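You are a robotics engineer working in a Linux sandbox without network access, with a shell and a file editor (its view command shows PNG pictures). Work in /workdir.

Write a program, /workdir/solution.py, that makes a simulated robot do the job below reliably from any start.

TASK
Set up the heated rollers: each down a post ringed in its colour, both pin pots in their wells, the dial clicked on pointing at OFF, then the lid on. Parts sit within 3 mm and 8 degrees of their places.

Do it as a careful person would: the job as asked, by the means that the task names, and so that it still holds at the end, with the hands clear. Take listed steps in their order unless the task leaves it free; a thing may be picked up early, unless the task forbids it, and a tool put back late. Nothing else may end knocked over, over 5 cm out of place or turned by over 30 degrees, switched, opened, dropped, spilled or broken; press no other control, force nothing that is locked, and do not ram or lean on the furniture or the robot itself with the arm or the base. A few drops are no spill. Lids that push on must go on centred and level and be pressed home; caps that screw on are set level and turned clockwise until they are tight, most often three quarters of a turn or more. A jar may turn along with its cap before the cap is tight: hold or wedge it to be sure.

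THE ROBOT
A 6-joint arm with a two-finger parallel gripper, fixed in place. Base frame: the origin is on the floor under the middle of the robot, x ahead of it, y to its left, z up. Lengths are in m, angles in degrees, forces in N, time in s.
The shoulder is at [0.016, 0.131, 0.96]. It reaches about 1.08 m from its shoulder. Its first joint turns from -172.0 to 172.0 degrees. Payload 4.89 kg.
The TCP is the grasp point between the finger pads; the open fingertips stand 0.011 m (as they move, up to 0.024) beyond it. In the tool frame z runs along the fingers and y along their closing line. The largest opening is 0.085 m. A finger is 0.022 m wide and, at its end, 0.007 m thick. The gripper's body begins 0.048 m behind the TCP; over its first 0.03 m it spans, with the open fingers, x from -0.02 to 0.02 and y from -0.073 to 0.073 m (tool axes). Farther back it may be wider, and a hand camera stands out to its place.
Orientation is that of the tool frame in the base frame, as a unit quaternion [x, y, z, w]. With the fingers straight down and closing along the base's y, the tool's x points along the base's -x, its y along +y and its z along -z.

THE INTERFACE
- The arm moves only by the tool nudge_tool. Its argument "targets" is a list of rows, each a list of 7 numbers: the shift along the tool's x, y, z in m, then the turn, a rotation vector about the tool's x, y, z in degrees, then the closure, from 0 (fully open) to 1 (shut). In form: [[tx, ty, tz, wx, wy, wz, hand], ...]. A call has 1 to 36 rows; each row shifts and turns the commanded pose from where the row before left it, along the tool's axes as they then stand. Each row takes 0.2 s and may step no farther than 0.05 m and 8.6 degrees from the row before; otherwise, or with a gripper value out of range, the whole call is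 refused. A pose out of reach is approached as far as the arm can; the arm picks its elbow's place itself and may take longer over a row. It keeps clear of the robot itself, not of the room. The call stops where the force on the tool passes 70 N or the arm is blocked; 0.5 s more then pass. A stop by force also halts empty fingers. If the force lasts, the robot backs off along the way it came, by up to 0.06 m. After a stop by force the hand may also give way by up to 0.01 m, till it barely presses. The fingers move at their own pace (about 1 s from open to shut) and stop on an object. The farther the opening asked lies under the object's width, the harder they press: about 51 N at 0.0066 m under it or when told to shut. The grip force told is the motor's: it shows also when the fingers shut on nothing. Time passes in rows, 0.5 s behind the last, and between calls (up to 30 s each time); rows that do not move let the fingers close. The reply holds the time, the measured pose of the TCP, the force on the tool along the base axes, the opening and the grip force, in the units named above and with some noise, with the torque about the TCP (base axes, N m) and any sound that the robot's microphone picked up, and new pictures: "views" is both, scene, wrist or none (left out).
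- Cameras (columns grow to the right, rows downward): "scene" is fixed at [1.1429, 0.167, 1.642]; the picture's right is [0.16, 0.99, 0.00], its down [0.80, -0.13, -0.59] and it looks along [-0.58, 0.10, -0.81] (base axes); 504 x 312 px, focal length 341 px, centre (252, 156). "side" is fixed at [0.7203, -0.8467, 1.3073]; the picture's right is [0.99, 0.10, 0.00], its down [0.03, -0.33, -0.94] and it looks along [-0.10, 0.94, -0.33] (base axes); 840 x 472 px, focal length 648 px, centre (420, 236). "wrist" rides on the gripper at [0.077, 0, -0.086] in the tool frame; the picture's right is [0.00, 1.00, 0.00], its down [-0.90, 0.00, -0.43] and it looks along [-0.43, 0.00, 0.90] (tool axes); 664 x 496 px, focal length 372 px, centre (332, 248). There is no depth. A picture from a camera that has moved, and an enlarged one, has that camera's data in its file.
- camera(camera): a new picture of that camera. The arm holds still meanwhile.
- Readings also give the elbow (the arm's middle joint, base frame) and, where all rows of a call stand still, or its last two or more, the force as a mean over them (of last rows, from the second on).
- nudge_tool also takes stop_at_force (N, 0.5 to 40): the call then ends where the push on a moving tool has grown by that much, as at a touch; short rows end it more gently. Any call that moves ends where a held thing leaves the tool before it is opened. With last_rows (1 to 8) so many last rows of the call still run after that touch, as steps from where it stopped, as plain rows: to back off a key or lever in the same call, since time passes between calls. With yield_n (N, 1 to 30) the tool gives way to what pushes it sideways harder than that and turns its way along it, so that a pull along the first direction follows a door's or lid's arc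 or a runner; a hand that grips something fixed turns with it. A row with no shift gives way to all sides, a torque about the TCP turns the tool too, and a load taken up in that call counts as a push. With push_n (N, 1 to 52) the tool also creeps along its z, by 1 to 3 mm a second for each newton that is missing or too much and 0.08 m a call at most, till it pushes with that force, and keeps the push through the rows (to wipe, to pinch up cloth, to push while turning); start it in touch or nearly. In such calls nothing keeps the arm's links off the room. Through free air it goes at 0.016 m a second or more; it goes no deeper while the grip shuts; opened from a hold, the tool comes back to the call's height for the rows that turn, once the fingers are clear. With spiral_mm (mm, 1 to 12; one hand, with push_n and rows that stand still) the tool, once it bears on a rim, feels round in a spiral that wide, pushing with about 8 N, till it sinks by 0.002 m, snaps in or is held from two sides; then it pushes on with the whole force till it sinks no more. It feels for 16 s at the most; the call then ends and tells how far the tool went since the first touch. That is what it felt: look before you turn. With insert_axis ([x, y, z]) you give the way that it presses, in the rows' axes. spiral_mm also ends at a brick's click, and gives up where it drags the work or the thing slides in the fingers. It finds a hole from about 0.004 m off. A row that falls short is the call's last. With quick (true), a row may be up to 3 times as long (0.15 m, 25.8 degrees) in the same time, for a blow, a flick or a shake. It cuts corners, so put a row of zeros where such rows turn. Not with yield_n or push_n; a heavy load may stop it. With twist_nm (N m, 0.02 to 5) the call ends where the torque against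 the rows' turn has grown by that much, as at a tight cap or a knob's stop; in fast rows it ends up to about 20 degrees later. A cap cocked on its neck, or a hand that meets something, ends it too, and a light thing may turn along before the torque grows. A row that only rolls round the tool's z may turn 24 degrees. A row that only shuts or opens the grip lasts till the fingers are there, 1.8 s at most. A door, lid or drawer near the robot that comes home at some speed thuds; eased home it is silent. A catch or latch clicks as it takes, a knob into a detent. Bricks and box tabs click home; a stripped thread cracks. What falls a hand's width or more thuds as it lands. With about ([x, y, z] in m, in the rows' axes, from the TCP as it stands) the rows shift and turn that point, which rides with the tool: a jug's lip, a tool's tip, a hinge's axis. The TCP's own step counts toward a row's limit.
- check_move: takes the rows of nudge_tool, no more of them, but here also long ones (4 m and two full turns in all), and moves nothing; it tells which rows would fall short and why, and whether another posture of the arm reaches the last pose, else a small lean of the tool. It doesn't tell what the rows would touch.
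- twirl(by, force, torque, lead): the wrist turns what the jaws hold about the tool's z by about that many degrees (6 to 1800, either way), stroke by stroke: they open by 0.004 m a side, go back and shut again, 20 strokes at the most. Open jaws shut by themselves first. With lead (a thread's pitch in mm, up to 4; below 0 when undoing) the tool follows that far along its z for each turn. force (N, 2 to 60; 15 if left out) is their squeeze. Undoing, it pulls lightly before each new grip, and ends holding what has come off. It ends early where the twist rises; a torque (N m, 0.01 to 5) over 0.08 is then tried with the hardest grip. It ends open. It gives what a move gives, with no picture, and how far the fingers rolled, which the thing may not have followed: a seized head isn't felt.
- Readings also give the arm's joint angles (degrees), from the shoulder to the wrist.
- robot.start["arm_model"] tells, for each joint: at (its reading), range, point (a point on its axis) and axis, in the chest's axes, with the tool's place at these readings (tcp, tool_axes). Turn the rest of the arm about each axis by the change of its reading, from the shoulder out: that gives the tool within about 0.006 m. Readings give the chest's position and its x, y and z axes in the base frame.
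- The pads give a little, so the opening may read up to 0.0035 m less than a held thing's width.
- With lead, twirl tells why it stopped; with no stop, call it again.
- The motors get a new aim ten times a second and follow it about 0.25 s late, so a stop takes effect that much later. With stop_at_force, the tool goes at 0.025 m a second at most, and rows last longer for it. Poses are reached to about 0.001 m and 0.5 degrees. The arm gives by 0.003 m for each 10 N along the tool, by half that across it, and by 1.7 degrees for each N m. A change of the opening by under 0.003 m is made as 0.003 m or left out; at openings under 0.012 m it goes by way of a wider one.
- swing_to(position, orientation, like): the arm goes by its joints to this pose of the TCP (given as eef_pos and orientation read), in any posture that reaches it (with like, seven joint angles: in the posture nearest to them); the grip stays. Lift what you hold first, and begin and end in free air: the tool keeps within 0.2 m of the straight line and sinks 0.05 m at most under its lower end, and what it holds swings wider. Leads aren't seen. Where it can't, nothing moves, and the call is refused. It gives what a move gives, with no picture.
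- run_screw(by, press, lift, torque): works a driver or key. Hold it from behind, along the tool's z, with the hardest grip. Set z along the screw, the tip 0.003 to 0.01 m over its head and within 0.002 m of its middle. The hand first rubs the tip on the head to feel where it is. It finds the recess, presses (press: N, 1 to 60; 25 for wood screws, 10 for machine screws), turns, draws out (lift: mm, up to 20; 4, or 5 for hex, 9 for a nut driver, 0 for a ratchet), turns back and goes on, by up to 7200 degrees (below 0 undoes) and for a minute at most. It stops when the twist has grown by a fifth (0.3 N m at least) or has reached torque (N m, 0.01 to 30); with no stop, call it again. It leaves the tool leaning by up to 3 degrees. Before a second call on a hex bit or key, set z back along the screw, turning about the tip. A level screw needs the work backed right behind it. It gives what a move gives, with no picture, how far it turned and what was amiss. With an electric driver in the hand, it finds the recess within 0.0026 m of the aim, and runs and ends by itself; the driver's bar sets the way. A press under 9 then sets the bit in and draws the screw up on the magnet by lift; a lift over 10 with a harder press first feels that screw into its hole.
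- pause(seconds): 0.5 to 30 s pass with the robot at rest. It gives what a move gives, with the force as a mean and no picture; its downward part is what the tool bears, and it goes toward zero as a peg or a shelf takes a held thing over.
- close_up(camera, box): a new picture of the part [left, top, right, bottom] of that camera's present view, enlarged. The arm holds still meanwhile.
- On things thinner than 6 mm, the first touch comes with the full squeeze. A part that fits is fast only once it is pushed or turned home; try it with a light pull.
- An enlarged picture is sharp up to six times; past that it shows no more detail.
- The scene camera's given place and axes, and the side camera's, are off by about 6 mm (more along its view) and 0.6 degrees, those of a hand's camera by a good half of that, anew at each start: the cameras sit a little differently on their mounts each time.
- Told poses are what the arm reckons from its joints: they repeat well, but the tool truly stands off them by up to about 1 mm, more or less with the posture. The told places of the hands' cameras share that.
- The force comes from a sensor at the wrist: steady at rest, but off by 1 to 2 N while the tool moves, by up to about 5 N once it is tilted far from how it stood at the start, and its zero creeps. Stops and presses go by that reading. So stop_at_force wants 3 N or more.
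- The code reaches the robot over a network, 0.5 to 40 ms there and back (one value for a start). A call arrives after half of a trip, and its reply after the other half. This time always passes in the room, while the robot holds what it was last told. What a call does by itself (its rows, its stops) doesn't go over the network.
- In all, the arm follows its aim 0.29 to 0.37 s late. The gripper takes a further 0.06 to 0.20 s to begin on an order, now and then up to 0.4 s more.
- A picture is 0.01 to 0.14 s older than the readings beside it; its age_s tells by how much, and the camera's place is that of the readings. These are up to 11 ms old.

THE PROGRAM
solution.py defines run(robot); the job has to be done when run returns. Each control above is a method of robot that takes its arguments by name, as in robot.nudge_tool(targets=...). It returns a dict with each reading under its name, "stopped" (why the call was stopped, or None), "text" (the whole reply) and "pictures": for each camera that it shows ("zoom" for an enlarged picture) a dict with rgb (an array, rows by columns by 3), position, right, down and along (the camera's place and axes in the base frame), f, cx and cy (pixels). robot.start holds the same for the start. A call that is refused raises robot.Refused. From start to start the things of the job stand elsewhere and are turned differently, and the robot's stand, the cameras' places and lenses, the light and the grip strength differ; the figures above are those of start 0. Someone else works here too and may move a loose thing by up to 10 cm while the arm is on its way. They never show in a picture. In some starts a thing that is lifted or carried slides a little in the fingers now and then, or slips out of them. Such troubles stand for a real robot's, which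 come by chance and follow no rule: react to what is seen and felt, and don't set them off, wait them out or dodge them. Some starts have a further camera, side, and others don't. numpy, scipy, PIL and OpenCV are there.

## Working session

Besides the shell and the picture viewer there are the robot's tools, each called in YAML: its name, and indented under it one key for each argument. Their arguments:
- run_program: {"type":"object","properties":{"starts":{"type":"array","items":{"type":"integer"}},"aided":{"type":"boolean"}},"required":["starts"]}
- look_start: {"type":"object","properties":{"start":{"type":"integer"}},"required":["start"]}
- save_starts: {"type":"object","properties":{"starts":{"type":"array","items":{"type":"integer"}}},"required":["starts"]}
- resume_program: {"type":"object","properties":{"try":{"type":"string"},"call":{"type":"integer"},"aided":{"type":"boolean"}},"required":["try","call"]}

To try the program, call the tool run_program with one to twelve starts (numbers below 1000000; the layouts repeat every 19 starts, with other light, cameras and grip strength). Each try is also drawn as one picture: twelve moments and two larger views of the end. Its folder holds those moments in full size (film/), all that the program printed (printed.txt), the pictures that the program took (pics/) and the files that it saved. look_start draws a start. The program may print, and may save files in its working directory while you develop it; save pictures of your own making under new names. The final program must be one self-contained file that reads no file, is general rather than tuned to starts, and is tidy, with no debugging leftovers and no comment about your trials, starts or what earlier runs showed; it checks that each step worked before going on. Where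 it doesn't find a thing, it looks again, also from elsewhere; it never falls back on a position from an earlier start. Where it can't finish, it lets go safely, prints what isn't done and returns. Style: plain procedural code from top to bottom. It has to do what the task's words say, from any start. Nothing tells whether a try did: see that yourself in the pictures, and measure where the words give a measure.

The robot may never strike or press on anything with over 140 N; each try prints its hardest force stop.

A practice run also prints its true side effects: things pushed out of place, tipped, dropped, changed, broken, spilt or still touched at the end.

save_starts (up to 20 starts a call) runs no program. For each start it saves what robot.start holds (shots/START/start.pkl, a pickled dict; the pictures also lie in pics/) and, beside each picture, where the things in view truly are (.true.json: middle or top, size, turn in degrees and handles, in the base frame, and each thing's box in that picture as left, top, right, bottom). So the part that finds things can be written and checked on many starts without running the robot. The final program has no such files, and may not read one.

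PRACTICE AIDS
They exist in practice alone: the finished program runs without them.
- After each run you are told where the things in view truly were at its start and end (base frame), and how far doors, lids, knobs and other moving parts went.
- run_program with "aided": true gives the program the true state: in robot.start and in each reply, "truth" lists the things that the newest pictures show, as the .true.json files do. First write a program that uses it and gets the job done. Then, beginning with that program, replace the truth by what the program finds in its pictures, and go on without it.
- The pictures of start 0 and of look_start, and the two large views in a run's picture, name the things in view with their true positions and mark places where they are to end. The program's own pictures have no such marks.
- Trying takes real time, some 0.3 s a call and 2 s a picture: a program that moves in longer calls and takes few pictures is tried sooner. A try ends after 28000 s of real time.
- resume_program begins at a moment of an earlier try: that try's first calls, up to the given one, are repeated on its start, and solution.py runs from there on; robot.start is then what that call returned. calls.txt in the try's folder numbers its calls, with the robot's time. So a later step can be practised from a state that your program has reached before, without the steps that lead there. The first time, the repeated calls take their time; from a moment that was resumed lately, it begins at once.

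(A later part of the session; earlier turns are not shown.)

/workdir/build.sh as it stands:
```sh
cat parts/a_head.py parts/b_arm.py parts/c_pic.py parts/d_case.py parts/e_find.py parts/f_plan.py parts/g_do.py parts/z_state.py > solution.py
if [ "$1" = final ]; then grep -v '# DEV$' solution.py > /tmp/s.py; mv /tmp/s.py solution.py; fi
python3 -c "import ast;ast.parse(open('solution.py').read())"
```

```bash
cd /workdir && cat parts/e_find.py parts/f_plan.py
```

```text
# ---------------------------------------------------------------- finding the parts

def mark_yaw(view, kind, p, R):
    """Direction of a roller's slot or the dial's arrow in the part's own frame, or None if there is none."""
    grid = plane(np.zeros(3), 0, 0.0135, 0.0005)
    lab, radius = np.nan_to_num(sample(view.lab, project(view, p + grid @ R.T))), np.linalg.norm(grid, axis=2)
    if kind == "dial":
        red = (lab[..., 1] > 12) & (radius < 0.0135)
        return heading(grid[red].mean(0)) if 60 < red.sum() < 450 else None
    face = np.median(lab[(radius > 0.009) & (radius < 0.011), 0])
    dark = np.clip(0.9 * face - lab[..., 0], 0, 0.15 * face) * (radius < 0.010)
    if np.median(lab[radius < 0.003, 0]) > 0.85 * face:
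        return None
    return np.degrees(np.angle((dark * (grid[..., 0] + 1j * grid[..., 1]) ** 2).sum())) / 2


def spot_standing(view, kind, centre, half):
    """Upright round parts of one kind whose tops are about level with centre and within half of it."""
    ground = plane(centre, 0, half + 0.02, 0.001)
    pixels = project(view, ground)
    rgb, lab = sample(view.rgb, pixels), sample(view.lab, pixels)
    radius = WIDTH[kind] / 2
    distance = np.linalg.norm(plane(np.zeros(3), 0, 0.02, 0.001), axis=2)
    ring = np.float32((distance > (0.009 if kind in ROLLERS else 0)) & (distance < radius - 0.001))
    face = cv2.filter2D(likeness(cv2.GaussianBlur(rgb, (3, 3), 0), kind), -1, ring / ring.sum())
    rows, columns = np.nonzero(face[20:-20, 20:-20] > 0.55) + np.array([[20], [20]])
    rim = np.zeros(face.shape, np.float32)
    for inner, outer in zip(circle(radius * 1000 - 2, 0, 24), circle(radius * 1000 + 2, 0, 24)):
        (x0, y0, _), (x1, y1, _) = np.round([inner, outer]).astype(int)
        step = np.nan_to_num(np.linalg.norm(lab[rows + y0, columns + x0] - lab[rows + y1, columns + x1], axis=1))
        rim[rows, columns] += np.minimum(step / 10, 1) / 24
    if kind in ROLLERS:
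        light = np.nan_to_num(lab[..., 0])
        rim *= np.clip(3 - 3 * cv2.blur(light, (5, 5)) / (cv2.filter2D(light, -1, ring / ring.sum()) + 1e-3), 0, 1)
    score = cv2.GaussianBlur(rim * face, (5, 5), 0)
    things = []
    for _ in range(10):
        _, best, _, (column, row) = cv2.minMaxLoc(score)
        if best < 0.3:
            break
        cv2.circle(score, (column, row), 22, 0, -1)
        p = ground[row, column]
        yaw = 0.0 if kind == "pot" else mark_yaw(view, kind, p, np.eye(3))
        if yaw is not None:
            thing = fit([view], kind, p, spin(yaw), [0.003, 0.003, 0.006, 0, 0, 0.2 * (kind != "pot")])
            print("   cand", kind, p.round(3), round(best, 2), thing.match.round(2), thing.p.round(4)) if DEBUG else None  # DEV
            if thing.match.min() > 0.5:
                things.append(thing)
    return things


def spot_blobs(view, kind, centre, half, known):
    """Middles and directions of patches in a part's colour and size that belong to none of the known things."""
    ground = plane(centre, 0, half, 0.001)
    mask = likeness(cv2.GaussianBlur(view.rgb, (3, 3), 0), kind)
    for thing in known:
        hull = cv2.convexHull(np.int32(project(view, thing.p + shape_of(thing.kind)[0][0] @ thing.R.T)))
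        cv2.fillConvexPoly(mask, hull, 0)
    mask = np.uint8(np.nan_to_num(sample(mask, project(view, ground))) > 0.5)
    mask = cv2.morphologyEx(cv2.morphologyEx(mask, cv2.MORPH_CLOSE, np.ones((3, 3))), cv2.MORPH_OPEN, np.ones((7, 7)))
    length, width = 0.060 if kind == "lid" else HEIGHT[kind], WIDTH[kind]
    blobs = []
    for contour in cv2.findContours(mask, cv2.RETR_EXTERNAL, cv2.CHAIN_APPROX_NONE)[0]:
        (column, row), sides, angle = cv2.minAreaRect(contour)
        long, short = max(sides) / 1000, min(sides) / 1000
        if 0.7 * length < long < length + 0.03 and 0.65 * width < short < width + 0.02:
            blobs.append((ground[int(row), int(column)], angle + 90 * (sides[1] > sides[0])))
    return blobs


def spot(S, view, centre, half):
    """All the loose parts that a view shows round centre."""
    def level(height):
        return np.r_[centre[:2], S.deck[2] + BOARD_Z + height]

    things = [thing for kind in ROLLERS + ("pot", "dial") for thing in spot_standing(view, kind, level(HEIGHT[kind]), half)]
    for p, yaw in spot_blobs(view, "lid", level(HEIGHT["lid"] - 0.008), half, []):
        thing = fit([view], "lid", p + 0.008 * UP, spin(yaw), [0.006, 0.006, 0.004, 0, 0, 0.1], (0.007, 0.004, 0.002, 0.001), outlines=[0])
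        print("   lid", p.round(3), thing.match.round(2), thing.p.round(4)) if DEBUG else None  # DEV
        things += [thing] * int(thing.match[0] > 0.5)
    for kind in ROLLERS:
        for p, yaw in spot_blobs(view, kind, level(WIDTH[kind] / 2 - 0.004), half, things):
            R = spin(yaw) @ turn([0, np.pi / 2, 0])
            thing = fit([view], kind, p + R[:, 2] * HEIGHT[kind] / 2, R, [0.006, 0.006, 0.008, 0.2, 0.2, 0.2],
                        (0.008, 0.004, 0.002, 0.001), outlines=[0])
            print("   lying", kind, p.round(3), thing.match.round(2), (thing.p - thing.R[:, 2] * .031).round(4), slant(thing.R).round()) if DEBUG else None  # DEV
            things += [thing] * int(thing.match[0] > 0.6)
    return things


# ---------------------------------------------------------------- room for the hand

def middle(thing):
    return thing.p - thing.R[:, 2] * HEIGHT[thing.kind] / 2


def seated(S, kind, place, yaw=0.0):
    """A part as it sits in its place."""
    return SimpleNamespace(kind=kind, p=on_case(S, *place, SEAT_Z[kind] + HEIGHT[kind]), R=spin(S.yaw + yaw))


def obstacles(S, besides):
    """Points on the tops of the case and of all known things; each stands for a column under it."""
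    panel = plane(np.array([0.03, 0, 0.0]), 0, 0.15, 0.01).reshape(-1, 3)
    posts = [oblong(0.015, 0.006, ENTRY_Z[kind])[::12] + [*place, 0] for kind in ROLLERS for place in PLACES[kind]]
    points = [S.deck + np.vstack([panel[abs(panel[:, 1]) < 0.091]] + posts) @ spin(S.yaw).T]
    for thing in S.things + [seated(S, *place) for place in S.filled]:
        if thing is not besides:
            cloud = np.vstack([circle(WIDTH[thing.kind] / 2, -z, 16) for z in np.linspace(0, HEIGHT[thing.kind], 4)])
            if thing.kind == "lid":
                cloud = plane(-0.02 * UP, 0, 0.111, 0.00925).reshape(-1, 3)
                cloud = np.vstack([cloud[abs(cloud[:, 1]) < 0.084], shape_of("lid")[0][0]])
            points.append(thing.p + cloud @ thing.R.T)
    return np.vstack(points)


def clearance(S, p, R, opening, columns):
    """The least gap between the robot, with its tool at this pose, and the columns or the board."""
    joints = posture(S, p, R)
    if joints is None:
        return -1.0
    half = opening / 2
    fingers = [(0.006, half + 0.004, 0.017, 0.005), (0.006, half + 0.005, 0.006, 0.006), (0.005, half + 0.008, -0.008, 0.008),
               (0, half + 0.013, -0.026, 0.014), (0, half + 0.02, -0.045, 0.018), (0, 0.05, -0.068, 0.022)]
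    balls = np.array([(x * i, y * j, z, r) for x, y, z, r in fingers for i in (-1, 1) for j in (-1, 1)]
                     + [(0, 0, -z, 0.042) for z in (0.09, 0.13, 0.17, 0.21)]
                     + [(0.077, y, -0.1, 0.026) for y in (-0.012, 0.012)])
    balls[:, :3] = p + balls[:, :3] @ R.T
    arm = [joints[4] + t * (joints[3] - joints[4]) for t in (0, 0.25, 0.5)] + [(joints[4] + joints[5]) / 2, joints[5], p - 0.242 * R[:, 2]]
    balls = np.vstack([balls, np.c_[arm, np.full(len(arm), 0.062)]])
    offset = balls[:, None, :3] - columns
    offset[..., 2] = np.maximum(offset[..., 2], 0)
    gaps = np.linalg.norm(offset, axis=2).min(1) - balls[:, 3]
    above = (balls[:, 2] - balls[:, 3] - S.deck[2] - BOARD_Z)[balls[:, 3] > 0.01]
    return min(gaps.min(), above.min())


def grip_pose(thing, yaw):
    """The tool's pose for taking an upright part from above, turned by yaw from the part's own direction."""
    R = thing.R @ facing(yaw)
    return thing.p + (GRIP_DEPTH[thing.kind] - TIP) * R[:, 2], R


def plan_pick(S, thing, place):
    """The best turn of the hand on a part, and the part's turn in its place; None if there is no room or reach."""
    kind, columns, best = thing.kind, obstacles(S, thing), (-np.inf, None)
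    grips = (0, 180) if kind == "lid" else range(0, 360, 15)
    turns = {"pot": range(0, 360, 15), "dial": (90,)}.get(kind, (0, 180))

    def merit(pose, opening):
        gap = clearance(S, *pose, opening, columns)
        _, yaw, azimuth = split_turn(S, *pose)
        return min(gap, 0.008) - 1e-5 * abs(yaw - azimuth) - (gap < 0.0005)

    there = {yaw: merit(grip_pose(seated(S, kind, place), yaw), WIDTH[kind] + 0.008) for yaw in range(0, 360, 15)}
    for grip in grips:
        here = merit(grip_pose(thing, grip), WIDTH[kind] + 0.014)
        for yaw in turns:
            best = max(best, (here + there[(grip + yaw) % 360], (grip, yaw)))
    return best[1] if best[0] > -0.5 else None


def plan_standing_up(S, thing):
    """A slanted grip on a lying or far part, and the tool's pose that stands it on a clear spot of the board."""
    kind, columns, height = thing.kind, obstacles(S, thing), HEIGHT[thing.kind]
    lying = slant(thing.R) > 25
    grips = []
    for end in (1, -1) if lying and kind in ROLLERS else (1,):
        axis, centre = end * thing.R[:, 2], middle(thing) + end * thing.R[:, 2] * 0.008
        sides = [unit(UP - axis[2] * axis)] if lying else unit(np.cross(np.cross(axis, circle(1, 0, 12)), axis))
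        for side in sides:
            for angle in range(15, 66, 5):
                z = -np.cos(np.radians(angle)) * axis - np.sin(np.radians(angle)) * side
                for y in (np.cross(axis, side), np.cross(side, axis)):
                    R = np.column_stack([np.cross(y, z), y, z])
                    p = centre + z * ((0.005 if lying else 0.012) - TIP)
                    lean = np.degrees(np.arccos(-z[2]))
                    gap = clearance(S, p, R, WIDTH[kind] + 0.014, columns) if lean < 56 else -1.0
                    bulk = in_case(S, [p - 0.1 * z, p + R @ CAMERA])
                    astray = np.clip(abs(bulk[:, 1]) - abs(in_case(S, centre)[1]), 0, None).sum()
                    if gap > 0.001:
                        merit = min(gap, 0.012) - 0.2 * astray - 1e-4 * abs(lean - 30)
                        grips.append((merit, p, R, np.column_stack([side, np.cross(axis, side), axis]), centre))
    spots = [spot for spot in S.spots if np.linalg.norm((columns - spot)[:, :2], axis=1).min() > 0.035]
    best = (-np.inf, None)
    for merit, p, R, frame, centre in sorted(grips, key=lambda grip: -grip[0])[:8]:
        for spot in sorted(spots, key=lambda spot: abs(in_case(S, spot)[1]))[:5]:
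            for yaw in range(0, 360, 30):
                carry = spin(yaw) @ frame.T
                p1, R1 = spot + UP * (height / 2 + 0.008) + carry @ (p - centre), carry @ R
                gap = clearance(S, p1, R1, WIDTH[kind] + 0.02, columns)
                astray = np.clip(in_case(S, [p1 - 0.24 * R1[:, 2], p1 + R1 @ CAMERA])[:, 1] - 0.05, 0, None).sum()
                total = merit + min(gap, 0.02) - 0.2 * astray - 0.02 * abs(in_case(S, spot)[1])
                if gap > 0.003 and total > best[0] and posture(S, p1 + 0.15 * UP, R1) is not None:
                    best = (total, (p, R, p1, R1))
    return best[1]
```

```bash
cd /workdir && cat parts/g_do.py parts/z_state.py
```

```text
# ---------------------------------------------------------------- keeping track of the loose parts

def remember(S, seen):
    """Put things just seen into the list of loose parts, in place of what was known of those spots."""
    for thing in seen:
        if not any(np.linalg.norm((middle(thing) - seated(S, kind, place).p)[:2]) < 0.05 for kind in ROLLERS + ("dial",) for place in PLACES[kind]):
            S.things = [old for old in S.things if np.linalg.norm(middle(old) - middle(thing)) > 0.02
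                        and not old.kind == thing.kind == "lid"] + [thing]


def search(S, kinds, counts):
    """Look round the case, ever farther out and from other sides, till so many parts of these kinds are known."""
    stations = [(0.30, 0.02, 90), (-0.28, 0.02, 90), (0.36, 0.14, 90), (-0.42, 0.06, 90), (0.0, 0.16, 90), (-0.25, 0.2, 90),
                (0.5, 0.0, 45), (0.2, 0.0, 180), (-0.2, 0.0, 0), (0.2, 0.25, 135), (-0.55, 0.0, 135), (0.0, -0.1, 45)]
    for x, y, yaw in stations:
        if all(sum(thing.kind == kind for thing in S.things) >= counts[kind] for kind in kinds):
            return
        centre = on_case(S, x, y, BOARD_Z)
        if look_at(S, centre, 0.36, S.yaw + yaw):
            remember(S, spot(S, snap(S), centre, 0.28))
            print("  search", x, y, [t.kind for t in S.things])  # DEV


def inspect(S, thing):
    """Look at a known part from above and measure it afresh; None if it is not there."""
    kind, centre = thing.kind, middle(thing)
    S.things = [old for old in S.things if old is not thing]
    distance = 0.32 if kind == "lid" else 0.24
    if not look_at(S, centre, distance, S.yaw + 90):
        return None
    remember(S, spot(S, snap(S), centre, 0.15))
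    near = [new for new in S.things if new.kind == kind and np.linalg.norm(middle(new) - centre) < 0.03]
    if not near:
        return None
    thing = near[0]
    views = [snap(S, middle(thing), 0.15 if kind == "lid" else 0.055)]
    if slant(thing.R) > 25:
        for side in (-70, 70):
            if look_at(S, middle(thing), 0.26, S.yaw + 90 + side, -10):
                views.append(snap(S, middle(thing), 0.065))
        new = fit(views, kind, thing.p, thing.R, [0.01, 0.01, 0.015, 0.4, 0.4, 0.4], (0.012, 0.008, 0.005, 0.003, 0.002, 0.001), [0])
    else:
        new = fit(views, kind, thing.p, thing.R, [0.003, 0.003, 0.005, 0, 0, 0.1 * (kind != "pot")])
    print("  inspect", kind, new.match.round(2), middle(new).round(4), slant(new.R).round(1), heading(new.R[:, 0]).round(1))  # DEV
    thing.p, thing.R, thing.views = new.p, new.R, views
    if new.match[0] < 0.55:
        S.things = [old for old in S.things if old is not thing]
        return None
    return thing


def check_case(S):
    """Measure the case in the present view; if it is not where it was, find it again."""
    bare = [1 + n for n, place in enumerate((kind, place) for kind in ROLLERS for place in PLACES[kind]) if place not in S.filled]
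    case = fit([snap(S)], "case", S.deck, spin(S.yaw), [0.002, 0.002, 0, 0, 0, 0.01], (0.003, 0.002, 0.001), [0] + bare)
    print("  case", case.match.round(1), ((case.p - S.deck) * 1000).round(1), round(wrap(heading(case.R[:, 0]) - S.yaw), 2))  # DEV


# ---------------------------------------------------------------- handling

def holding(S, kind):
    return abs(S.reply["width"] - WIDTH[kind]) < 0.006 and S.reply["grip_force"] > 5


def close_on(S, kind):
    set_jaws(S, WIDTH[kind] - 0.007)
    nudge(S, [np.zeros(6)] * 2)
    print("  grip", S.reply["width"], S.reply["grip_force"], S.reply["force"])  # DEV
    return holding(S, kind)


def let_go(S, kind):
    """Open just enough to clear the part and draw back along the fingers."""
    set_jaws(S, WIDTH[kind] + 0.008)
    nudge(S, [np.zeros(6)])
    move(S, (S.p - 0.045 * S.R[:, 2], S.R), step=0.015, settle=0)


def in_hand(S, kind, held, doubt, reaches=(0.004, 0.002, 0.001, 0.001)):
    """Measure the held part, starting from this pose in the tool frame; the result is in the tool frame too."""
    p, R = S.p + S.R @ held.p, S.R @ held.R
    view = snap(S) if kind == "lid" else snap(S, p - R[:, 2] * HEIGHT[kind] / 2, 0.04)
    seen = fit([view], kind, p, R, doubt, reaches)
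    seen.p, seen.R = (seen.p - S.p) @ S.R, S.R.T @ seen.R
    print("  hand", seen.match.round(2), (seen.p * 1000).round(1), np.degrees(turn_of(seen.R @ held.R.T)).round(1), S.reply["width"])  # DEV
    return seen


def pick(S, thing, grip):
    """Take an upright part from above.  Gives its pose in the tool frame, or None."""
    kind, spins = thing.kind, 0.1 * (thing.kind != "pot")
    p, R = grip_pose(thing, grip)
    set_jaws(S, WIDTH[kind] + 0.014)
    travel(S, p + (GRIP_DEPTH[kind] + 0.025) * UP, R)
    view = snap(S) if kind == "lid" else snap(S, middle(thing), 0.045)
    new = fit([view] + thing.views, kind, thing.p, thing.R, [0.003, 0.003, 0.006, 0, 0, spins])
    still = fit([view], kind, new.p, new.R, [0.0005, 0.0005, 0, 0, 0, 0], (0.001,))
    print("  above", new.match.round(2), still.match.round(2), middle(new).round(4), heading(new.R[:, 0]).round(1))  # DEV
    if still.match[0] < 0.45:
        return None
    thing.p, thing.R = new.p, new.R
    p, R = grip_pose(thing, grip)
    move(S, (p + (GRIP_DEPTH[kind] + 0.006) * UP, R), step=0.015, settle=0)
    if move(S, (p, R), step=0.005, stop_at_force=6) or not close_on(S, kind):
        print("  pick failed", S.reply["text"])  # DEV
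        let_go(S, kind)
        return None
    S.things = [old for old in S.things if old is not thing]
    if kind != "lid":
        S.spots.append(thing.p - HEIGHT[kind] * UP)
    held = SimpleNamespace(p=(thing.p - S.p) @ S.R, R=S.R.T @ thing.R)
    return in_hand(S, kind, held, [0.002, 0.002, 0, 0.005, 0.005, spins])


def carrying(goal, held, lift):
    """The tool's pose that holds the part this far above the goal's pose."""
    R = goal.R @ held.R.T
    return goal.p + lift * UP - R @ held.p, R


def put(S, kind, held, place, yaw):
    """Carry the held part to its place and lower it by touch.  Tells whether it went home."""
    goal = seated(S, kind, place, yaw)
    over = (0.14 if kind == "lid" else 0.09) - SEAT_Z[kind]
    move(S, (S.p + 0.02 * UP, S.R), step=0.01, settle=0)
    p, R = carrying(goal, held, over)
    stopped = move(S, (np.r_[S.p[:2], p[2]], S.R), (p, R), step=0.03)
    if stopped or not holding(S, kind):
        print("  LOST", S.reply["text"])  # DEV
        return False
    check_case(S)
    seen = in_hand(S, kind, held, [0.002, 0.002, 0.002, 0.05, 0.05, 0.1 * (kind != "pot")])
    entry = ENTRY_Z[kind] - SEAT_Z[kind]
    if kind == "lid":
        move(S, carrying(goal, held, entry + 0.07), step=0.01, settle=0)
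        move(S, carrying(goal, held, entry + 0.008), step=0.005, stop_at_force=6)
    else:
        move(S, carrying(goal, held, entry + 0.008), step=0.015)
    move(S, carrying(goal, held, entry + 0.005))
    print("  aim", ((S.p + S.R @ (held.p - held.R[:, 2] * HEIGHT[kind]) - goal.p) * 1000).round(1)[:2])  # DEV
    move(S, carrying(goal, held, -0.004), step=0.003, stop_at_force=8)
    gap = (S.p + S.R @ held.p - goal.p)[2]
    print("  down", round(gap * 1000, 1), bool(S.reply["stopped"]), S.reply["force"], S.reply.get("sound"))  # DEV
    if kind in ("dial", "lid"):
        for force in (15, 30, 48):
            nudge(S, [np.zeros(6)] * 12, push_n=force)
            print("  push", round((S.p + S.R @ held.p - goal.p)[2] * 1000, 1), S.reply["force"], {k: v for k, v in S.reply.items() if k not in S.robot.start or k == "stopped"})  # DEV
        move(S, (S.p + 0.012 * UP, S.R), step=0.003)  # DEV
        print("  back", round((S.p + S.R @ held.p - goal.p)[2] * 1000, 1), S.reply["force"])  # DEV
    let_go(S, kind)
    view = snap(S) if kind == "lid" else snap(S, goal.p, 0.04)
    sits = fit([view], kind, goal.p, goal.R, [0.001, 0.001, 0.004, 0, 0, 0.1 * (kind != "pot")])
    print("  sits", sits.match.round(2), ((sits.p - goal.p) * 1000).round(1), np.degrees(turn_of(sits.R @ goal.R.T)).round(1))  # DEV
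    return True


def stand_up(S, thing):
    """Take a lying or far part with a slanted grip and stand it on a clear spot within easy reach."""
    kind, plan = thing.kind, plan_standing_up(S, thing)
    if plan is None:
        print("  no plan"); dump(S, "noplan", thing); raise SystemExit  # DEV
        return False
    p, R, p1, R1 = plan
    print("  stand up", R[:, 2].round(2), R[:, 0].round(2), in_case(S, p1).round(3), R1[:, 2].round(2), R1[:, 0].round(2))  # DEV
    set_jaws(S, WIDTH[kind] + 0.014)
    travel(S, p - 0.055 * R[:, 2], R)
    still = fit([snap(S, middle(thing), 0.055)], kind, thing.p, thing.R, [0.001] * 3 + [0.02] * 3, (0.002, 0.001), [0])
    print("  still", still.match.round(2))  # DEV
    if still.match[0] < 0.4:
        return False
    print("  approach", move(S, (p, R), step=0.004, stop_at_force=6), (S.p - p).round(4))  # DEV
    if np.linalg.norm(S.p - p) > 0.004 or not close_on(S, kind):
        let_go(S, kind)
        return False
    S.things = [old for old in S.things if old is not thing]
    move(S, (S.p + 0.03 * UP, S.R), step=0.01, settle=0)
    travel(S, p1 + 0.02 * UP, R1, step=0.03)
    if not holding(S, kind):
        print("  LOST", S.reply["text"])  # DEV
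        return False
    move(S, (p1 - 0.006 * UP, R1), step=0.002, stop_at_force=5)
    print("  stood", (S.p - p1).round(4), bool(S.reply["stopped"]), S.reply["force"])  # DEV
    top = p1 + R1 @ R.T @ (middle(thing) - p) + UP * HEIGHT[kind] / 2
    let_go(S, kind)
    S.things.append(SimpleNamespace(kind=kind, p=top, R=np.eye(3)))
    return True


def set_up(S, kinds):
    """Bring all parts of these kinds into their places.  Tells whether that worked."""
    for _ in range(8 + 2 * sum(len(PLACES[kind]) for kind in kinds)):
        free = {kind: [place for place in PLACES[kind] if (kind, place) not in S.filled] for kind in kinds}
        if not any(free.values()):
            return True
        if not any(free.get(thing.kind) for thing in S.things):
            search(S, kinds, {kind: len(free[kind]) for kind in kinds})
        wanted = [thing for thing in S.things if free.get(thing.kind)]
        if not wanted:
            continue
        thing = min(wanted, key=lambda thing: (slant(thing.R) > 25, posture(S, *grip_pose(thing, 45 - heading(thing.R[:, 0]))) is None,
                                               np.linalg.norm(thing.p - S.base)))
        print(thing.kind, middle(thing).round(3), round(S.reply["time"]))  # DEV
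        thing = inspect(S, thing)
        if thing is None:
            continue
        kind, place = thing.kind, free[thing.kind][0]
        plan = plan_pick(S, thing, place) if slant(thing.R) < 25 else None
        if plan is None:
            stand_up(S, thing)
            continue
        held = pick(S, thing, plan[0])
        if held is not None and put(S, kind, held, place, plan[1]):
            S.filled.append((kind, place))
    return False


DEBUG = False  # DEV
def dump(S, name, *more):  # DEV
    import pickle, copy  # DEV
    T = copy.copy(S); T.robot = SimpleNamespace(start=S.robot.start)  # DEV
    pickle.dump((T, *more), open(f"{name}_{round(S.reply['time'])}.pkl", "wb"))  # DEV
def new_state(robot):
    S = SimpleNamespace(robot=robot, closure=0.0, mount=np.zeros(6), white=np.ones(3), things=[], filled=[], spots=[])
    note(S, robot.start)
    S.base = chain(S, robot.start["joint angles"])[0][0]
    S.lens = S.R.T @ as_view(S, robot.start["pictures"]["wrist"]).axes
    S.safe_z = S.p[2]
    return S


def run(robot):
    S = new_state(robot)
    if not (find_case(S) and calibrate(S)):
        return
    search(S, PLACES, {kind: len(places) for kind, places in PLACES.items()})
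    for kinds in (ROLLERS, ("pot",), ("dial",), ("lid",)):
        if not set_up(S, kinds):
            print("not done", kinds)
            break
    move(S, (S.p + 0.1 * UP, S.R))
```

```bash
cd /workdir && python3 - <<'E'
s=open('parts/z_state.py').read()
s=s.replace("DEBUG = False  # DEV\n","DEBUG = False  # DEV\ndef print(*a):  # DEV\n    open('log.txt', 'a').write(' '.join(str(v) for v in a) + '\\n')  # DEV\n")
open('parts/z_state.py','w').write(s)
E
bash build.sh; ls runs; ls runs/006_start0
```

```text
002_start0
003_start0
004_start12
004_start14
004_start15
004_start17
004_start2
004_start3
004_start6
004_start7
005_start0
006_start0
calls.txt
film
film.png
pics
printed.txt
solution.py
```

run_program:
  starts: [1,2,3,4,5,6]

```text
start 1: the program ran to its end; ended at 536 s after 369 calls; force stops 0; side effects: none; picture: runs/007_start1/film.png
truly, at the start (base frame, m): large roller middle [0.693, 0.342, 0.799], turned 57.0 degrees; large roller middle [0.786, 0.349, 0.799], turned -80.0 degrees; large roller middle [0.896, 0.285, 0.799], turned 141.0 degrees; large roller middle [0.43, 0.659, 0.799], turned -35.0 degrees; medium roller middle [0.492, 0.748, 0.799], turned 171.0 degrees; medium roller middle [0.421, 0.783, 0.799], turned -78.0 degrees; medium roller middle [0.805, 0.427, 0.799], turned -60.0 degrees; medium roller middle [0.861, 0.38, 0.799], turned -12.0 degrees; small roller middle [0.305, 0.671, 0.799], turned -53.0 degrees; small roller middle [0.828, 0.298, 0.799], turned 46.0 degrees; pin pot middle [0.351, 0.598, 0.79], turned 53.0 degrees; pin pot middle [0.808, 0.204, 0.79], turned -89.0 degrees; roller lid middle [0.278, 0.804, 0.817], turned 45.0 degrees; heat dial middle [0.696, 0.24, 0.776],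 turned -118.0 degrees
truly, at the end (base frame, m): large roller middle [0.535, 0.631, 0.84], turned 135.0 degrees; large roller middle [0.609, 0.558, 0.84], turned -45.0 degrees; large roller middle [0.645, 0.521, 0.84], turned 135.0 degrees; large roller middle [0.572, 0.594, 0.84], turned -48.0 degrees; medium roller middle [0.572, 0.521, 0.84], turned 134.0 degrees; medium roller middle [0.535, 0.558, 0.84], turned -45.0 degrees; medium roller middle [0.498, 0.595, 0.84], turned -45.0 degrees; medium roller middle [0.609, 0.484, 0.84], turned -45.0 degrees; small roller middle [0.499, 0.521, 0.84], turned -45.0 degrees; small roller middle [0.534, 0.484, 0.84], turned 135.0 degrees; pin pot middle [0.462, 0.557, 0.831], turned -7.0 degrees; pin pot middle [0.571, 0.447, 0.831], turned -81.0 degrees; roller lid middle [0.554, 0.539, 0.851], turned -45.0 degrees; heat dial middle [0.628, 0.408, 0.811], turned -45.0 degrees; roller case middle [0.575, 0.518, 0.811], turned -45.0 degrees; craft board middle [0.541, 0.541, 0.764], turned -45.0 degrees
truly, parts that move: face brush head turns from 0 (shut) to 360 (open) degrees: 0 at the start, 0 to 0 on the way, 0 at the end; palette lid turns from 0 (shut) to 115 (open) degrees: -0 at the start, -0 to -0 on the way, -0 at the end; left bench drawer slides from 0 (shut) to 280 (open) mm: 0 at the start, 0 to 0 on the way, 0 at the end; right bench drawer slides from 0 (shut) to 280 (open) mm: 0 at the start, 0 to 0 on the way, 0 at the end

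start 2: the program ran to its end; ended at 485 s after 328 calls; force stops 0; side effects: none; picture: runs/007_start2/film.png
truly, at the start (base frame, m): large roller middle [0.565, 0.214, 0.799], turned -80.0 degrees; large roller middle [0.625, 0.18, 0.799], turned -85.0 degrees; large roller middle [0.801, 0.237, 0.778], turned 131.0 degrees; large roller middle [0.301, 0.554, 0.799], turned 106.0 degrees; medium roller middle [0.34, 0.592, 0.799], turned 135.0 degrees; medium roller middle [0.271, 0.609, 0.799], turned 137.0 degrees; medium roller middle [0.625, 0.279, 0.799], turned -60.0 degrees; medium roller middle [0.675, 0.229, 0.799], turned 40.0 degrees; small roller middle [0.181, 0.471, 0.799], turned -10.0 degrees; small roller middle [0.721, 0.147, 0.799], turned -27.0 degrees; pin pot middle [0.221, 0.439, 0.79], turned -117.0 degrees; pin pot middle [0.592, 0.063, 0.79], turned -62.0 degrees; roller lid middle [0.12, 0.681, 0.817], turned 130.0 degrees; heat dial middle [0.576, 0.13, 0.776], turned -95.0 degrees; roller case middle [0.433, 0.377, 0.811], turned -45.0 degrees; face brush head middle [0.781, 0.448, 0.874], turned to 0.0 degrees (shut 0.0, open 360.0)
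truly, at the end (base frame, m): large roller middle [0.393, 0.489, 0.84], turned -45.0 degrees; large roller middle [0.43, 0.453, 0.84], turned -45.0 degrees; large roller middle [0.504, 0.379, 0.84], turned -44.0 degrees; large roller middle [0.467, 0.417, 0.84], turned 135.0 degrees; medium roller middle [0.43, 0.379, 0.84], turned 134.0 degrees; medium roller middle [0.394, 0.416, 0.84], turned 135.0 degrees; medium roller middle [0.357, 0.453, 0.84], turned -46.0 degrees; medium roller middle [0.467, 0.342, 0.84], turned 135.0 degrees; small roller middle [0.357, 0.379, 0.84], turned -46.0 degrees; small roller middle [0.394, 0.342, 0.84], turned -45.0 degrees; pin pot middle [0.32, 0.415, 0.831], turned -177.0 degrees; pin pot middle [0.431, 0.306, 0.831], turned -47.0 degrees; roller lid middle [0.12, 0.681, 0.817], turned 130.0 degrees; heat dial middle [0.576, 0.13, 0.776], turned -95.0 degrees; mask spatula middle [0.748, 0.3, 0.763], turned -45.0 degrees; right bench drawer middle [0.721, 0.167, 0.653], slid to 0.0 (shut 0.0, open 0.28)
truly, parts that move: face brush head turns from 0 (shut) to 360 (open) degrees: 0 at the start, 0 to 0 on the way, 0 at the end; mask pump slides from 0 (shut) to 11 (open) mm: -0 at the start, -0 to -0 on the way, -0 at the end; palette lid turns from 0 (shut) to 115 (open) degrees: -0 at the start, -0 to -0 on the way, -0 at the end; glass cleaner trigger turns from 0 (shut) to 22 (open) degrees: -0 at the start, -0 to -0 on the way, -0 at the end; right bench drawer slides from 0 (shut) to 280 (open) mm: 0 at the start, 0 to 0 on the way, 0 at the end

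start 3: the program ran to its end; ended at 105 s after 57 calls; force stops 0; side effects: none; picture: runs/007_start3/film.png
truly, at the start (base frame, m): large roller middle [0.699, 0.275, 0.799], turned 151.0 degrees; large roller middle [0.767, 0.251, 0.799], turned -85.0 degrees; large roller middle [0.907, 0.232, 0.799], turned -91.0 degrees; large roller middle [0.43, 0.588, 0.799], turned -35.0 degrees; medium roller middle [0.492, 0.673, 0.799], turned -53.0 degrees; medium roller middle [0.354, 0.603, 0.799], turned -42.0 degrees; medium roller middle [0.841, 0.38, 0.778], turned 155.0 degrees; medium roller middle [0.824, 0.282, 0.799], turned -127.0 degrees; small roller middle [0.298, 0.595, 0.799], turned 28.0 degrees; small roller middle [0.827, 0.17, 0.799], turned -18.0 degrees; pin pot middle [0.346, 0.528, 0.79], turned -39.0 degrees; pin pot middle [0.771, 0.091, 0.79], turned 161.0 degrees; roller lid middle [0.243, 0.78, 0.817], turned 136.0 degrees; heat dial middle [0.719, 0.182, 0.776], turned 179.0 degrees
truly, at the end (base frame, m): large roller middle [0.699, 0.275, 0.799], turned 151.0 degrees; large roller middle [0.767, 0.251, 0.799], turned -85.0 degrees; large roller middle [0.907, 0.232, 0.799], turned -91.0 degrees; large roller middle [0.43, 0.588, 0.799], turned -35.0 degrees; medium roller middle [0.492, 0.673, 0.799], turned -53.0 degrees; medium roller middle [0.354, 0.603, 0.799], turned -42.0 degrees; medium roller middle [0.841, 0.38, 0.778], turned 155.0 degrees; medium roller middle [0.824, 0.282, 0.799], turned -127.0 degrees; small roller middle [0.499, 0.45, 0.84], turned -44.0 degrees; small roller middle [0.827, 0.17, 0.799], turned -18.0 degrees; pin pot middle [0.346, 0.528, 0.79], turned -39.0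 degrees; pin pot middle [0.771, 0.091, 0.79], turned 161.0 degrees; roller lid middle [0.243, 0.78, 0.817], turned 136.0 degrees; heat dial middle [0.719, 0.182, 0.776], turned 179.0 degrees; palette lid middle [0.536, 0.733, 0.773], turned to -0.0 degrees (shut 0.0, open 115.0); eyeshadow palette middle [0.536, 0.734, 0.764], turned -34.0 degrees
truly, parts that move: face brush head turns from 0 (shut) to 360 (open) degrees: 0 at the start, 0 to 0 on the way, 0 at the end; palette lid turns from 0 (shut) to 115 (open) degrees: -0 at the start, -0 to -0 on the way, -0 at the end; glass cleaner trigger turns from 0 (shut) to 22 (open) degrees: -0 at the start, -0 to -0 on the way, -0 at the end; left bench drawer slides from 0 (shut) to 280 (open) mm: 0 at the start, 0 to 0 on the way, 0 at the end

start 4: the program ran to its end; ended at 531 s after 359 calls; force stops 0; side effects: none; picture: runs/007_start4/film.png
truly, at the start (base frame, m): large roller middle [0.647, 0.229, 0.799], turned -20.0 degrees; large roller middle [0.677, 0.167, 0.799], turned 143.0 degrees; large roller middle [0.795, 0.18, 0.799], turned 25.0 degrees; large roller middle [0.359, 0.491, 0.799], turned -45.0 degrees; medium roller middle [0.401, 0.613, 0.799], turned 68.0 degrees; medium roller middle [0.309, 0.567, 0.799], turned 0.0 degrees; medium roller middle [0.696, 0.279, 0.799], turned -60.0 degrees; medium roller middle [0.793, 0.304, 0.779], turned -62.0 degrees; small roller middle [0.235, 0.497, 0.799], turned -50.0 degrees; small roller middle [0.746, 0.13, 0.799], turned -75.0 degrees; pin pot middle [0.309, 0.468, 0.79], turned -45.0 degrees; pin pot middle [0.718, 0.055, 0.79], turned -127.0 degrees; roller lid middle [0.208, 0.663, 0.817], turned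 45.0 degrees; heat dial middle [0.616, 0.138, 0.776], turned 0.0 degrees; craft board middle [0.47, 0.4, 0.764], turned -45.0 degrees; roller case middle [0.504, 0.377, 0.811], turned -45.0 degrees
truly, at the end (base frame, m): large roller middle [0.502, 0.453, 0.84], turned -45.0 degrees; large roller middle [0.539, 0.417, 0.84], turned 135.0 degrees; large roller middle [0.575, 0.38, 0.84], turned 136.0 degrees; large roller middle [0.465, 0.49, 0.84], turned -45.0 degrees; medium roller middle [0.502, 0.38, 0.84], turned 135.0 degrees; medium roller middle [0.428, 0.453, 0.84], turned -45.0 degrees; medium roller middle [0.464, 0.417, 0.84], turned -46.0 degrees; medium roller middle [0.538, 0.344, 0.84], turned -45.0 degrees; small roller middle [0.427, 0.38, 0.84], turned -45.0 degrees; small roller middle [0.464, 0.343, 0.84], turned -45.0 degrees; pin pot middle [0.39, 0.417, 0.831], turned -90.0 degrees; pin pot middle [0.501, 0.306, 0.831], turned -127.0 degrees; roller lid middle [0.483, 0.399, 0.851], turned -45.0 degrees; heat dial middle [0.558, 0.267, 0.811], turned -45.0 degrees; roller case middle [0.504, 0.377, 0.811], turned -45.0 degrees; craft board middle [0.47, 0.4, 0.764], turned -45.0 degrees
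truly, parts that move: face brush head turns from 0 (shut) to 360 (open) degrees: 0 at the start, 0 to 0 on the way, 0 at the end; palette lid turns from 0 (shut) to 115 (open) degrees: -0 at the start, -0 to -0 on the way, -0 at the end; left bench drawer slides from 0 (shut) to 280 (open) mm: 0 at the start, 0 to 0 on the way, 0 at the end; right bench drawer slides from 0 (shut) to 280 (open) mm: 0 at the start, 0 to 0 on the way, 0 at the end; face brush button slides from 0 (shut) to 2 (open) mm: -0 at the start, -0 to -0 on the way, -0 at the end

start 5: the program ran to its end; ended at 463 s after 316 calls; force stops 0; side effects: none; picture: runs/007_start5/film.png
truly, at the start (base frame, m): large roller middle [0.611, 0.194, 0.799], turned -20.0 degrees; large roller middle [0.683, 0.163, 0.799], turned -109.0 degrees; large roller middle [0.761, 0.185, 0.799], turned -3.0 degrees; large roller middle [0.324, 0.482, 0.799], turned -35.0 degrees; medium roller middle [0.386, 0.549, 0.799], turned 36.0 degrees; medium roller middle [0.289, 0.583, 0.799], turned 124.0 degrees; medium roller middle [0.726, 0.321, 0.776], turned 134.0 degrees; medium roller middle [0.709, 0.216, 0.799], turned 155.0 degrees; small roller middle [0.206, 0.456, 0.799], turned 174.0 degrees; small roller middle [0.689, 0.076, 0.799], turned 139.0 degrees; pin pot middle [0.274, 0.432, 0.79], turned -45.0 degrees; pin pot middle [0.661, 0.046, 0.79], turned -45.0 degrees; roller lid middle [0.172, 0.628, 0.817], turned 45.0 degrees; heat dial middle [0.566, 0.092, 0.776], turned 174.0 degrees; roller case middle [0.468, 0.341, 0.811], turned -45.0 degrees; craft board middle [0.435, 0.364, 0.764], turned -45.0 degrees
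truly, at the end (base frame, m): large roller middle [0.466, 0.417, 0.84], turned -45.0 degrees; large roller middle [0.502, 0.381, 0.84], turned -45.0 degrees; large roller middle [0.538, 0.344, 0.84], turned -45.0 degrees; large roller middle [0.429, 0.455, 0.84], turned -45.0 degrees; medium roller middle [0.429, 0.38, 0.84], turned -45.0 degrees; medium roller middle [0.392, 0.418, 0.84], turned 135.0 degrees; medium roller middle [0.503, 0.307, 0.84], turned -47.0 degrees; medium roller middle [0.466, 0.345, 0.84], turned 135.0 degrees; small roller middle [0.392, 0.344, 0.84], turned 135.0 degrees; small roller middle [0.429, 0.307, 0.84], turned 135.0 degrees; pin pot middle [0.355, 0.381, 0.831], turned -90.0 degrees; pin pot middle [0.466, 0.27, 0.831], turned -30.0 degrees; roller lid middle [0.172, 0.628, 0.817], turned 45.0 degrees; heat dial middle [0.566, 0.092, 0.776], turned 174.0 degrees; mask spatula middle [0.791, 0.255, 0.763], turned -45.0 degrees; roller case middle [0.468, 0.341, 0.811], turned -45.0 degrees
truly, parts that move: face brush head turns from 0 (shut) to 360 (open) degrees: 0 at the start, 0 to 0 on the way, 0 at the end; palette lid turns from 0 (shut) to 115 (open) degrees: -0 at the start, -0 to -0 on the way, -0 at the end; right bench drawer slides from 0 (shut) to 280 (open) mm: 0 at the start, 0 to 0 on the way, 0 at the end; face brush button slides from 0 (shut) to 2 (open) mm: -0 at the start, -0 to -0 on the way, -0 at the end

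start 6: the program ran to its end; ended at 86 s after 39 calls; force stops 0; side effects: none; picture: runs/007_start6/film.png
truly, at the start (base frame, m): large roller middle [0.674, 0.204, 0.799], turned 34.0 degrees; large roller middle [0.743, 0.149, 0.799], turned -52.0 degrees; large roller middle [0.899, 0.223, 0.783], turned -43.0 degrees; large roller middle [0.394, 0.482, 0.799], turned -35.0 degrees; medium roller middle [0.406, 0.562, 0.799], turned 59.0 degrees; medium roller middle [0.345, 0.531, 0.799], turned 0.0 degrees; medium roller middle [0.747, 0.258, 0.799], turned -22.0 degrees; medium roller middle [0.781, 0.194, 0.799], turned 40.0 degrees; small roller middle [0.295, 0.482, 0.799], turned 10.0 degrees; small roller middle [0.82, 0.081, 0.799], turned 43.0 degrees; pin pot middle [0.3, 0.415, 0.79], turned -144.0 degrees; pin pot middle [0.771, 0.035, 0.79], turned -38.0 degrees; roller lid middle [0.243, 0.628, 0.817], turned 45.0 degrees; heat dial middle [0.645, 0.13, 0.776], turned -140.0 degrees; roller case middle [0.539, 0.341, 0.811], turned -45.0 degrees
truly, at the end (base frame, m): large roller middle [0.674, 0.204, 0.799], turned 34.0 degrees; large roller middle [0.743, 0.149, 0.799], turned -52.0 degrees; large roller middle [0.899, 0.223, 0.783], turned -43.0 degrees; large roller middle [0.394, 0.482, 0.799], turned -35.0 degrees; medium roller middle [0.406, 0.562, 0.799], turned 59.0 degrees; medium roller middle [0.345, 0.531, 0.799], turned 0.0 degrees; medium roller middle [0.747, 0.258, 0.799], turned -22.0 degrees; medium roller middle [0.781, 0.194, 0.799], turned 40.0 degrees; small roller middle [0.295, 0.482, 0.799], turned 10.0 degrees; small roller middle [0.82, 0.081, 0.799], turned 43.0 degrees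; pin pot middle [0.3, 0.415, 0.79], turned -144.0 degrees; pin pot middle [0.771, 0.035, 0.79], turned -38.0 degrees; roller lid middle [0.243, 0.628, 0.817], turned 45.0 degrees; heat dial middle [0.645, 0.13, 0.776], turned -140.0 degrees; palette lid middle [0.5, 0.628, 0.773], turned to -0.0 degrees (shut 0.0, open 115.0); eyeshadow palette middle [0.501, 0.628, 0.764], turned -34.0 degrees
truly, parts that move: face brush head turns from 0 (shut) to 360 (open) degrees: 0 at the start, 0 to 0 on the way, 0 at the end; mask pump slides from 0 (shut) to 11 (open) mm: -0 at the start, -0 to -0 on the way, -0 at the end; palette lid turns from 0 (shut) to 115 (open) degrees: -0 at the start, -0 to -0 on the way, -0 at the end; glass cleaner trigger turns from 0 (shut) to 22 (open) degrees: -0 at the start, -0 to -0 on the way, -0 at the end
```

```bash
cd /workdir && for s in 3 6; do echo == $s; cut -c1-220 runs/007_start$s/log.txt; done; for s in 2 5; do echo == $s; tail -22 runs/007_start$s/log.txt | cut -c1-220; done; ls runs/007_start3 runs/007_start6
```

```text
== 3
calib 8 [0.78 0.93 0.93 0.93 0.92 0.92 0.94 0.93 0.9  0.87 0.88] [-0.16  1.19  2.06] [0.18 0.06 0.02] [0.5541 0.469  0.8094] -44.92
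  search 0.3 0.02 ['pink', 'pink', 'pink', 'teal', 'yellow', 'dial', 'teal']
  search -0.28 0.02 ['pink', 'pink', 'pink', 'teal', 'yellow', 'dial', 'teal', 'pink', 'teal', 'teal', 'yellow', 'pot']
  search 0.36 0.14 ['yellow', 'pink', 'teal', 'teal', 'yellow', 'pot', 'pink', 'pink', 'pink', 'teal', 'dial', 'teal']
  search -0.42 0.06 ['yellow', 'pot', 'pink', 'pink', 'pink', 'teal', 'dial', 'teal', 'pink', 'teal', 'teal', 'yellow', 'lid']
  search 0.0 0.16 ['yellow', 'pot', 'pink', 'pink', 'pink', 'teal', 'dial', 'pink', 'teal', 'yellow', 'lid', 'teal', 'teal']
  search -0.25 0.2 ['yellow', 'pot', 'pink', 'pink', 'pink', 'teal', 'dial', 'pink', 'teal', 'yellow', 'lid', 'teal', 'teal']
  search 0.5 0.0 ['pot', 'pink', 'pink', 'teal', 'dial', 'pink', 'teal', 'yellow', 'lid', 'teal', 'teal', 'pink', 'yellow', 'pot']
yellow [0.299 0.594 0.796] 69
  inspect yellow [1. 1.] [0.2983 0.595  0.7995] 0.0 28.4
  above [0.92 1.  ] [0.75 1.  ] [0.2984 0.5951 0.7988] 28.5
  grip 0.0241 40.2 [0.0, 0.2, 0.8]
  hand [0.59 0.89] [-0.4 -0.7 -1.9] [-0.1 -0.1 -0. ] 0.0241
  case [0.3 0.  0.  0.8 0.9 0.6 0.4 0.8 0.8 0.8 0.8] [-0.2  0.1  0. ] -0.03
  hand [0.69 0.77] [-1.3 -0.  -1.4] [-0.1  0.2  0.5] 0.0241
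  aim [ 0.3 -0.1]
  down -0.5 True [-0.2, 0.3, 0.6] None
  sits [0.75 1.  ] [ 0.6  0.2 -0.8] [0.  0.  0.5]
teal [0.355 0.604 0.798] 102
  inspect teal [1. 1.] [0.3547 0.6037 0.7995] 0.0 -42.0
  no plan
== 6
calib 8 [0.79 0.92 0.93 0.92 0.92 0.91 0.95 0.95 0.92 0.87 0.86] [-2.95  3.25  1.8 ] [ 0.28 -0.15  0.03] [0.5173 0.3624 0.8098] -45.11
  search 0.3 0.02 ['pink', 'pink', 'teal', 'teal', 'yellow', 'pot', 'dial', 'pink']
  search -0.28 0.02 ['pink', 'pink', 'teal', 'teal', 'yellow', 'pot', 'dial', 'pink', 'pink', 'teal', 'teal', 'yellow', 'lid']
  search 0.36 0.14 ['pot', 'pink', 'teal', 'teal', 'yellow', 'lid', 'pink', 'pink', 'teal', 'teal', 'yellow', 'dial', 'pink']
  search -0.42 0.06 ['pot', 'yellow', 'pink', 'pink', 'teal', 'teal', 'yellow', 'dial', 'pink', 'pink', 'teal', 'teal', 'lid']
  search 0.0 0.16 ['pot', 'yellow', 'pink', 'pink', 'teal', 'teal', 'yellow', 'dial', 'pink', 'teal', 'lid', 'pink', 'teal']
  search -0.25 0.2 ['pot', 'yellow', 'pink', 'pink', 'teal', 'teal', 'yellow', 'dial', 'pink', 'teal', 'lid', 'pink', 'teal']
  search 0.5 0.0 ['yellow', 'pink', 'teal', 'lid', 'pink', 'teal', 'pink', 'teal', 'teal', 'yellow', 'pot', 'dial', 'pink']
  search 0.2 0.0 ['yellow', 'teal', 'lid', 'pink', 'teal', 'yellow', 'pot', 'pink', 'pink', 'pink', 'teal', 'teal', 'dial']
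  search -0.2 0.0 ['lid', 'yellow', 'pot', 'pink', 'pink', 'pink', 'teal', 'teal', 'dial', 'pink', 'teal', 'teal', 'yellow', 'pot']
yellow [0.293 0.482 0.796] 80
  inspect yellow [1. 1.] [0.2946 0.482  0.8003] 0.0 9.9
  no plan
== 2
  inspect pot [1.] [0.2212 0.4378 0.7907] 0.0 0.0
  above [1.] [1.] [0.2212 0.4378 0.7907] 0.0
  grip 0.0301 40.5 [0.1, -0.5, -0.7]
  hand [0.83] [-0.5  0.3  1. ] [ 0. -0.  0.] 0.0301
  case [0.6] [-0.5  0.6  0. ] 0.01
  hand [0.94] [-0.9 -0.4  1. ] [-0.1  0.3  0. ] 0.0301
  aim [0.6 0.7]
  down -0.6 False [-0.3, 2.0, 7.2] None
  sits [0.91] [-0.  -0.1 -0.3] [0. 0. 0.]
pot [0.592 0.062 0.792] 454
  inspect pot [1.] [0.5911 0.062  0.7909] 0.0 0.0
  above [1.] [1.] [0.5911 0.062  0.7911] 0.0
  grip 0.0301 40.4 [0.2, -0.7, -0.7]
  hand [0.83] [-0.  -0.2  1.6] [ 0.  -0.1 -0. ] 0.0301
  case [0.5] [-0.7 -0.3  0. ] -0.0
  hand [0.84] [-0.3 -0.2  1.9] [0.2 0.3 0. ] 0.0301
  aim [ 0.2 -0.2]
  down -0.3 True [0.5, -0.6, -0.5] None
  sits [0.86] [ 0.3 -0.2 -0.6] [0. 0. 0.]
dial [0.575 0.13  0.777] 482
  inspect dial [1. 1.] [0.5755 0.1294 0.7774] 0.0 -4.7
  no plan
== 5
  case [0.6] [-0.9 -0.1  0. ] -0.04
  hand [0.89] [-0.5  0.3  2.1] [0.2 0.6 0. ] 0.0301
  aim [ 0.5 -0.4]
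  down -1.0 True [-0.5, -0.6, 0.4] None
  sits [0.91] [-0.6  0.  -0.7] [0. 0. 0.]
pot [0.66  0.046 0.79 ] 418
  inspect pot [1.] [0.6599 0.0461 0.791 ] 0.0 0.0
  above [0.53] [0.06] [0.6599 0.0461 0.7905] 0.0
pot [0.66  0.046 0.791] 428
pot [0.716 0.035 0.79 ] 431
  inspect pot [1.] [0.7163 0.0351 0.7907] 0.0 0.0
  above [0.99] [0.98] [0.7163 0.0349 0.7903] 0.0
  grip 0.0294 30.7 [-0.7, -0.1, 0.0]
  hand [0.95] [-0.2  0.   2. ] [ 0. -0. -0.] 0.0294
  case [0.5] [-0.2 -0.3  0. ] -0.01
  hand [0.88] [-0.6  0.3  2.2] [ 0.   0.3 -0. ] 0.0294
  aim [-0.7  0.6]
  down -0.6 False [-1.8, -0.9, 6.1] None
  sits [0.8] [ 0.3 -0.5 -0.1] [0. 0. 0.]
dial [0.567 0.092 0.78 ] 460
  inspect dial [0.95 1.  ] [0.5648 0.0924 0.7774] 0.0 -95.4
  no plan
runs/007_start3:
calls.txt
film
film.png
log.txt
noplan_105.pkl
pics
printed.txt
solution.py

runs/007_start6:
calls.txt
film
film.png
log.txt
noplan_85.pkl
pics
printed.txt
solution.py
```

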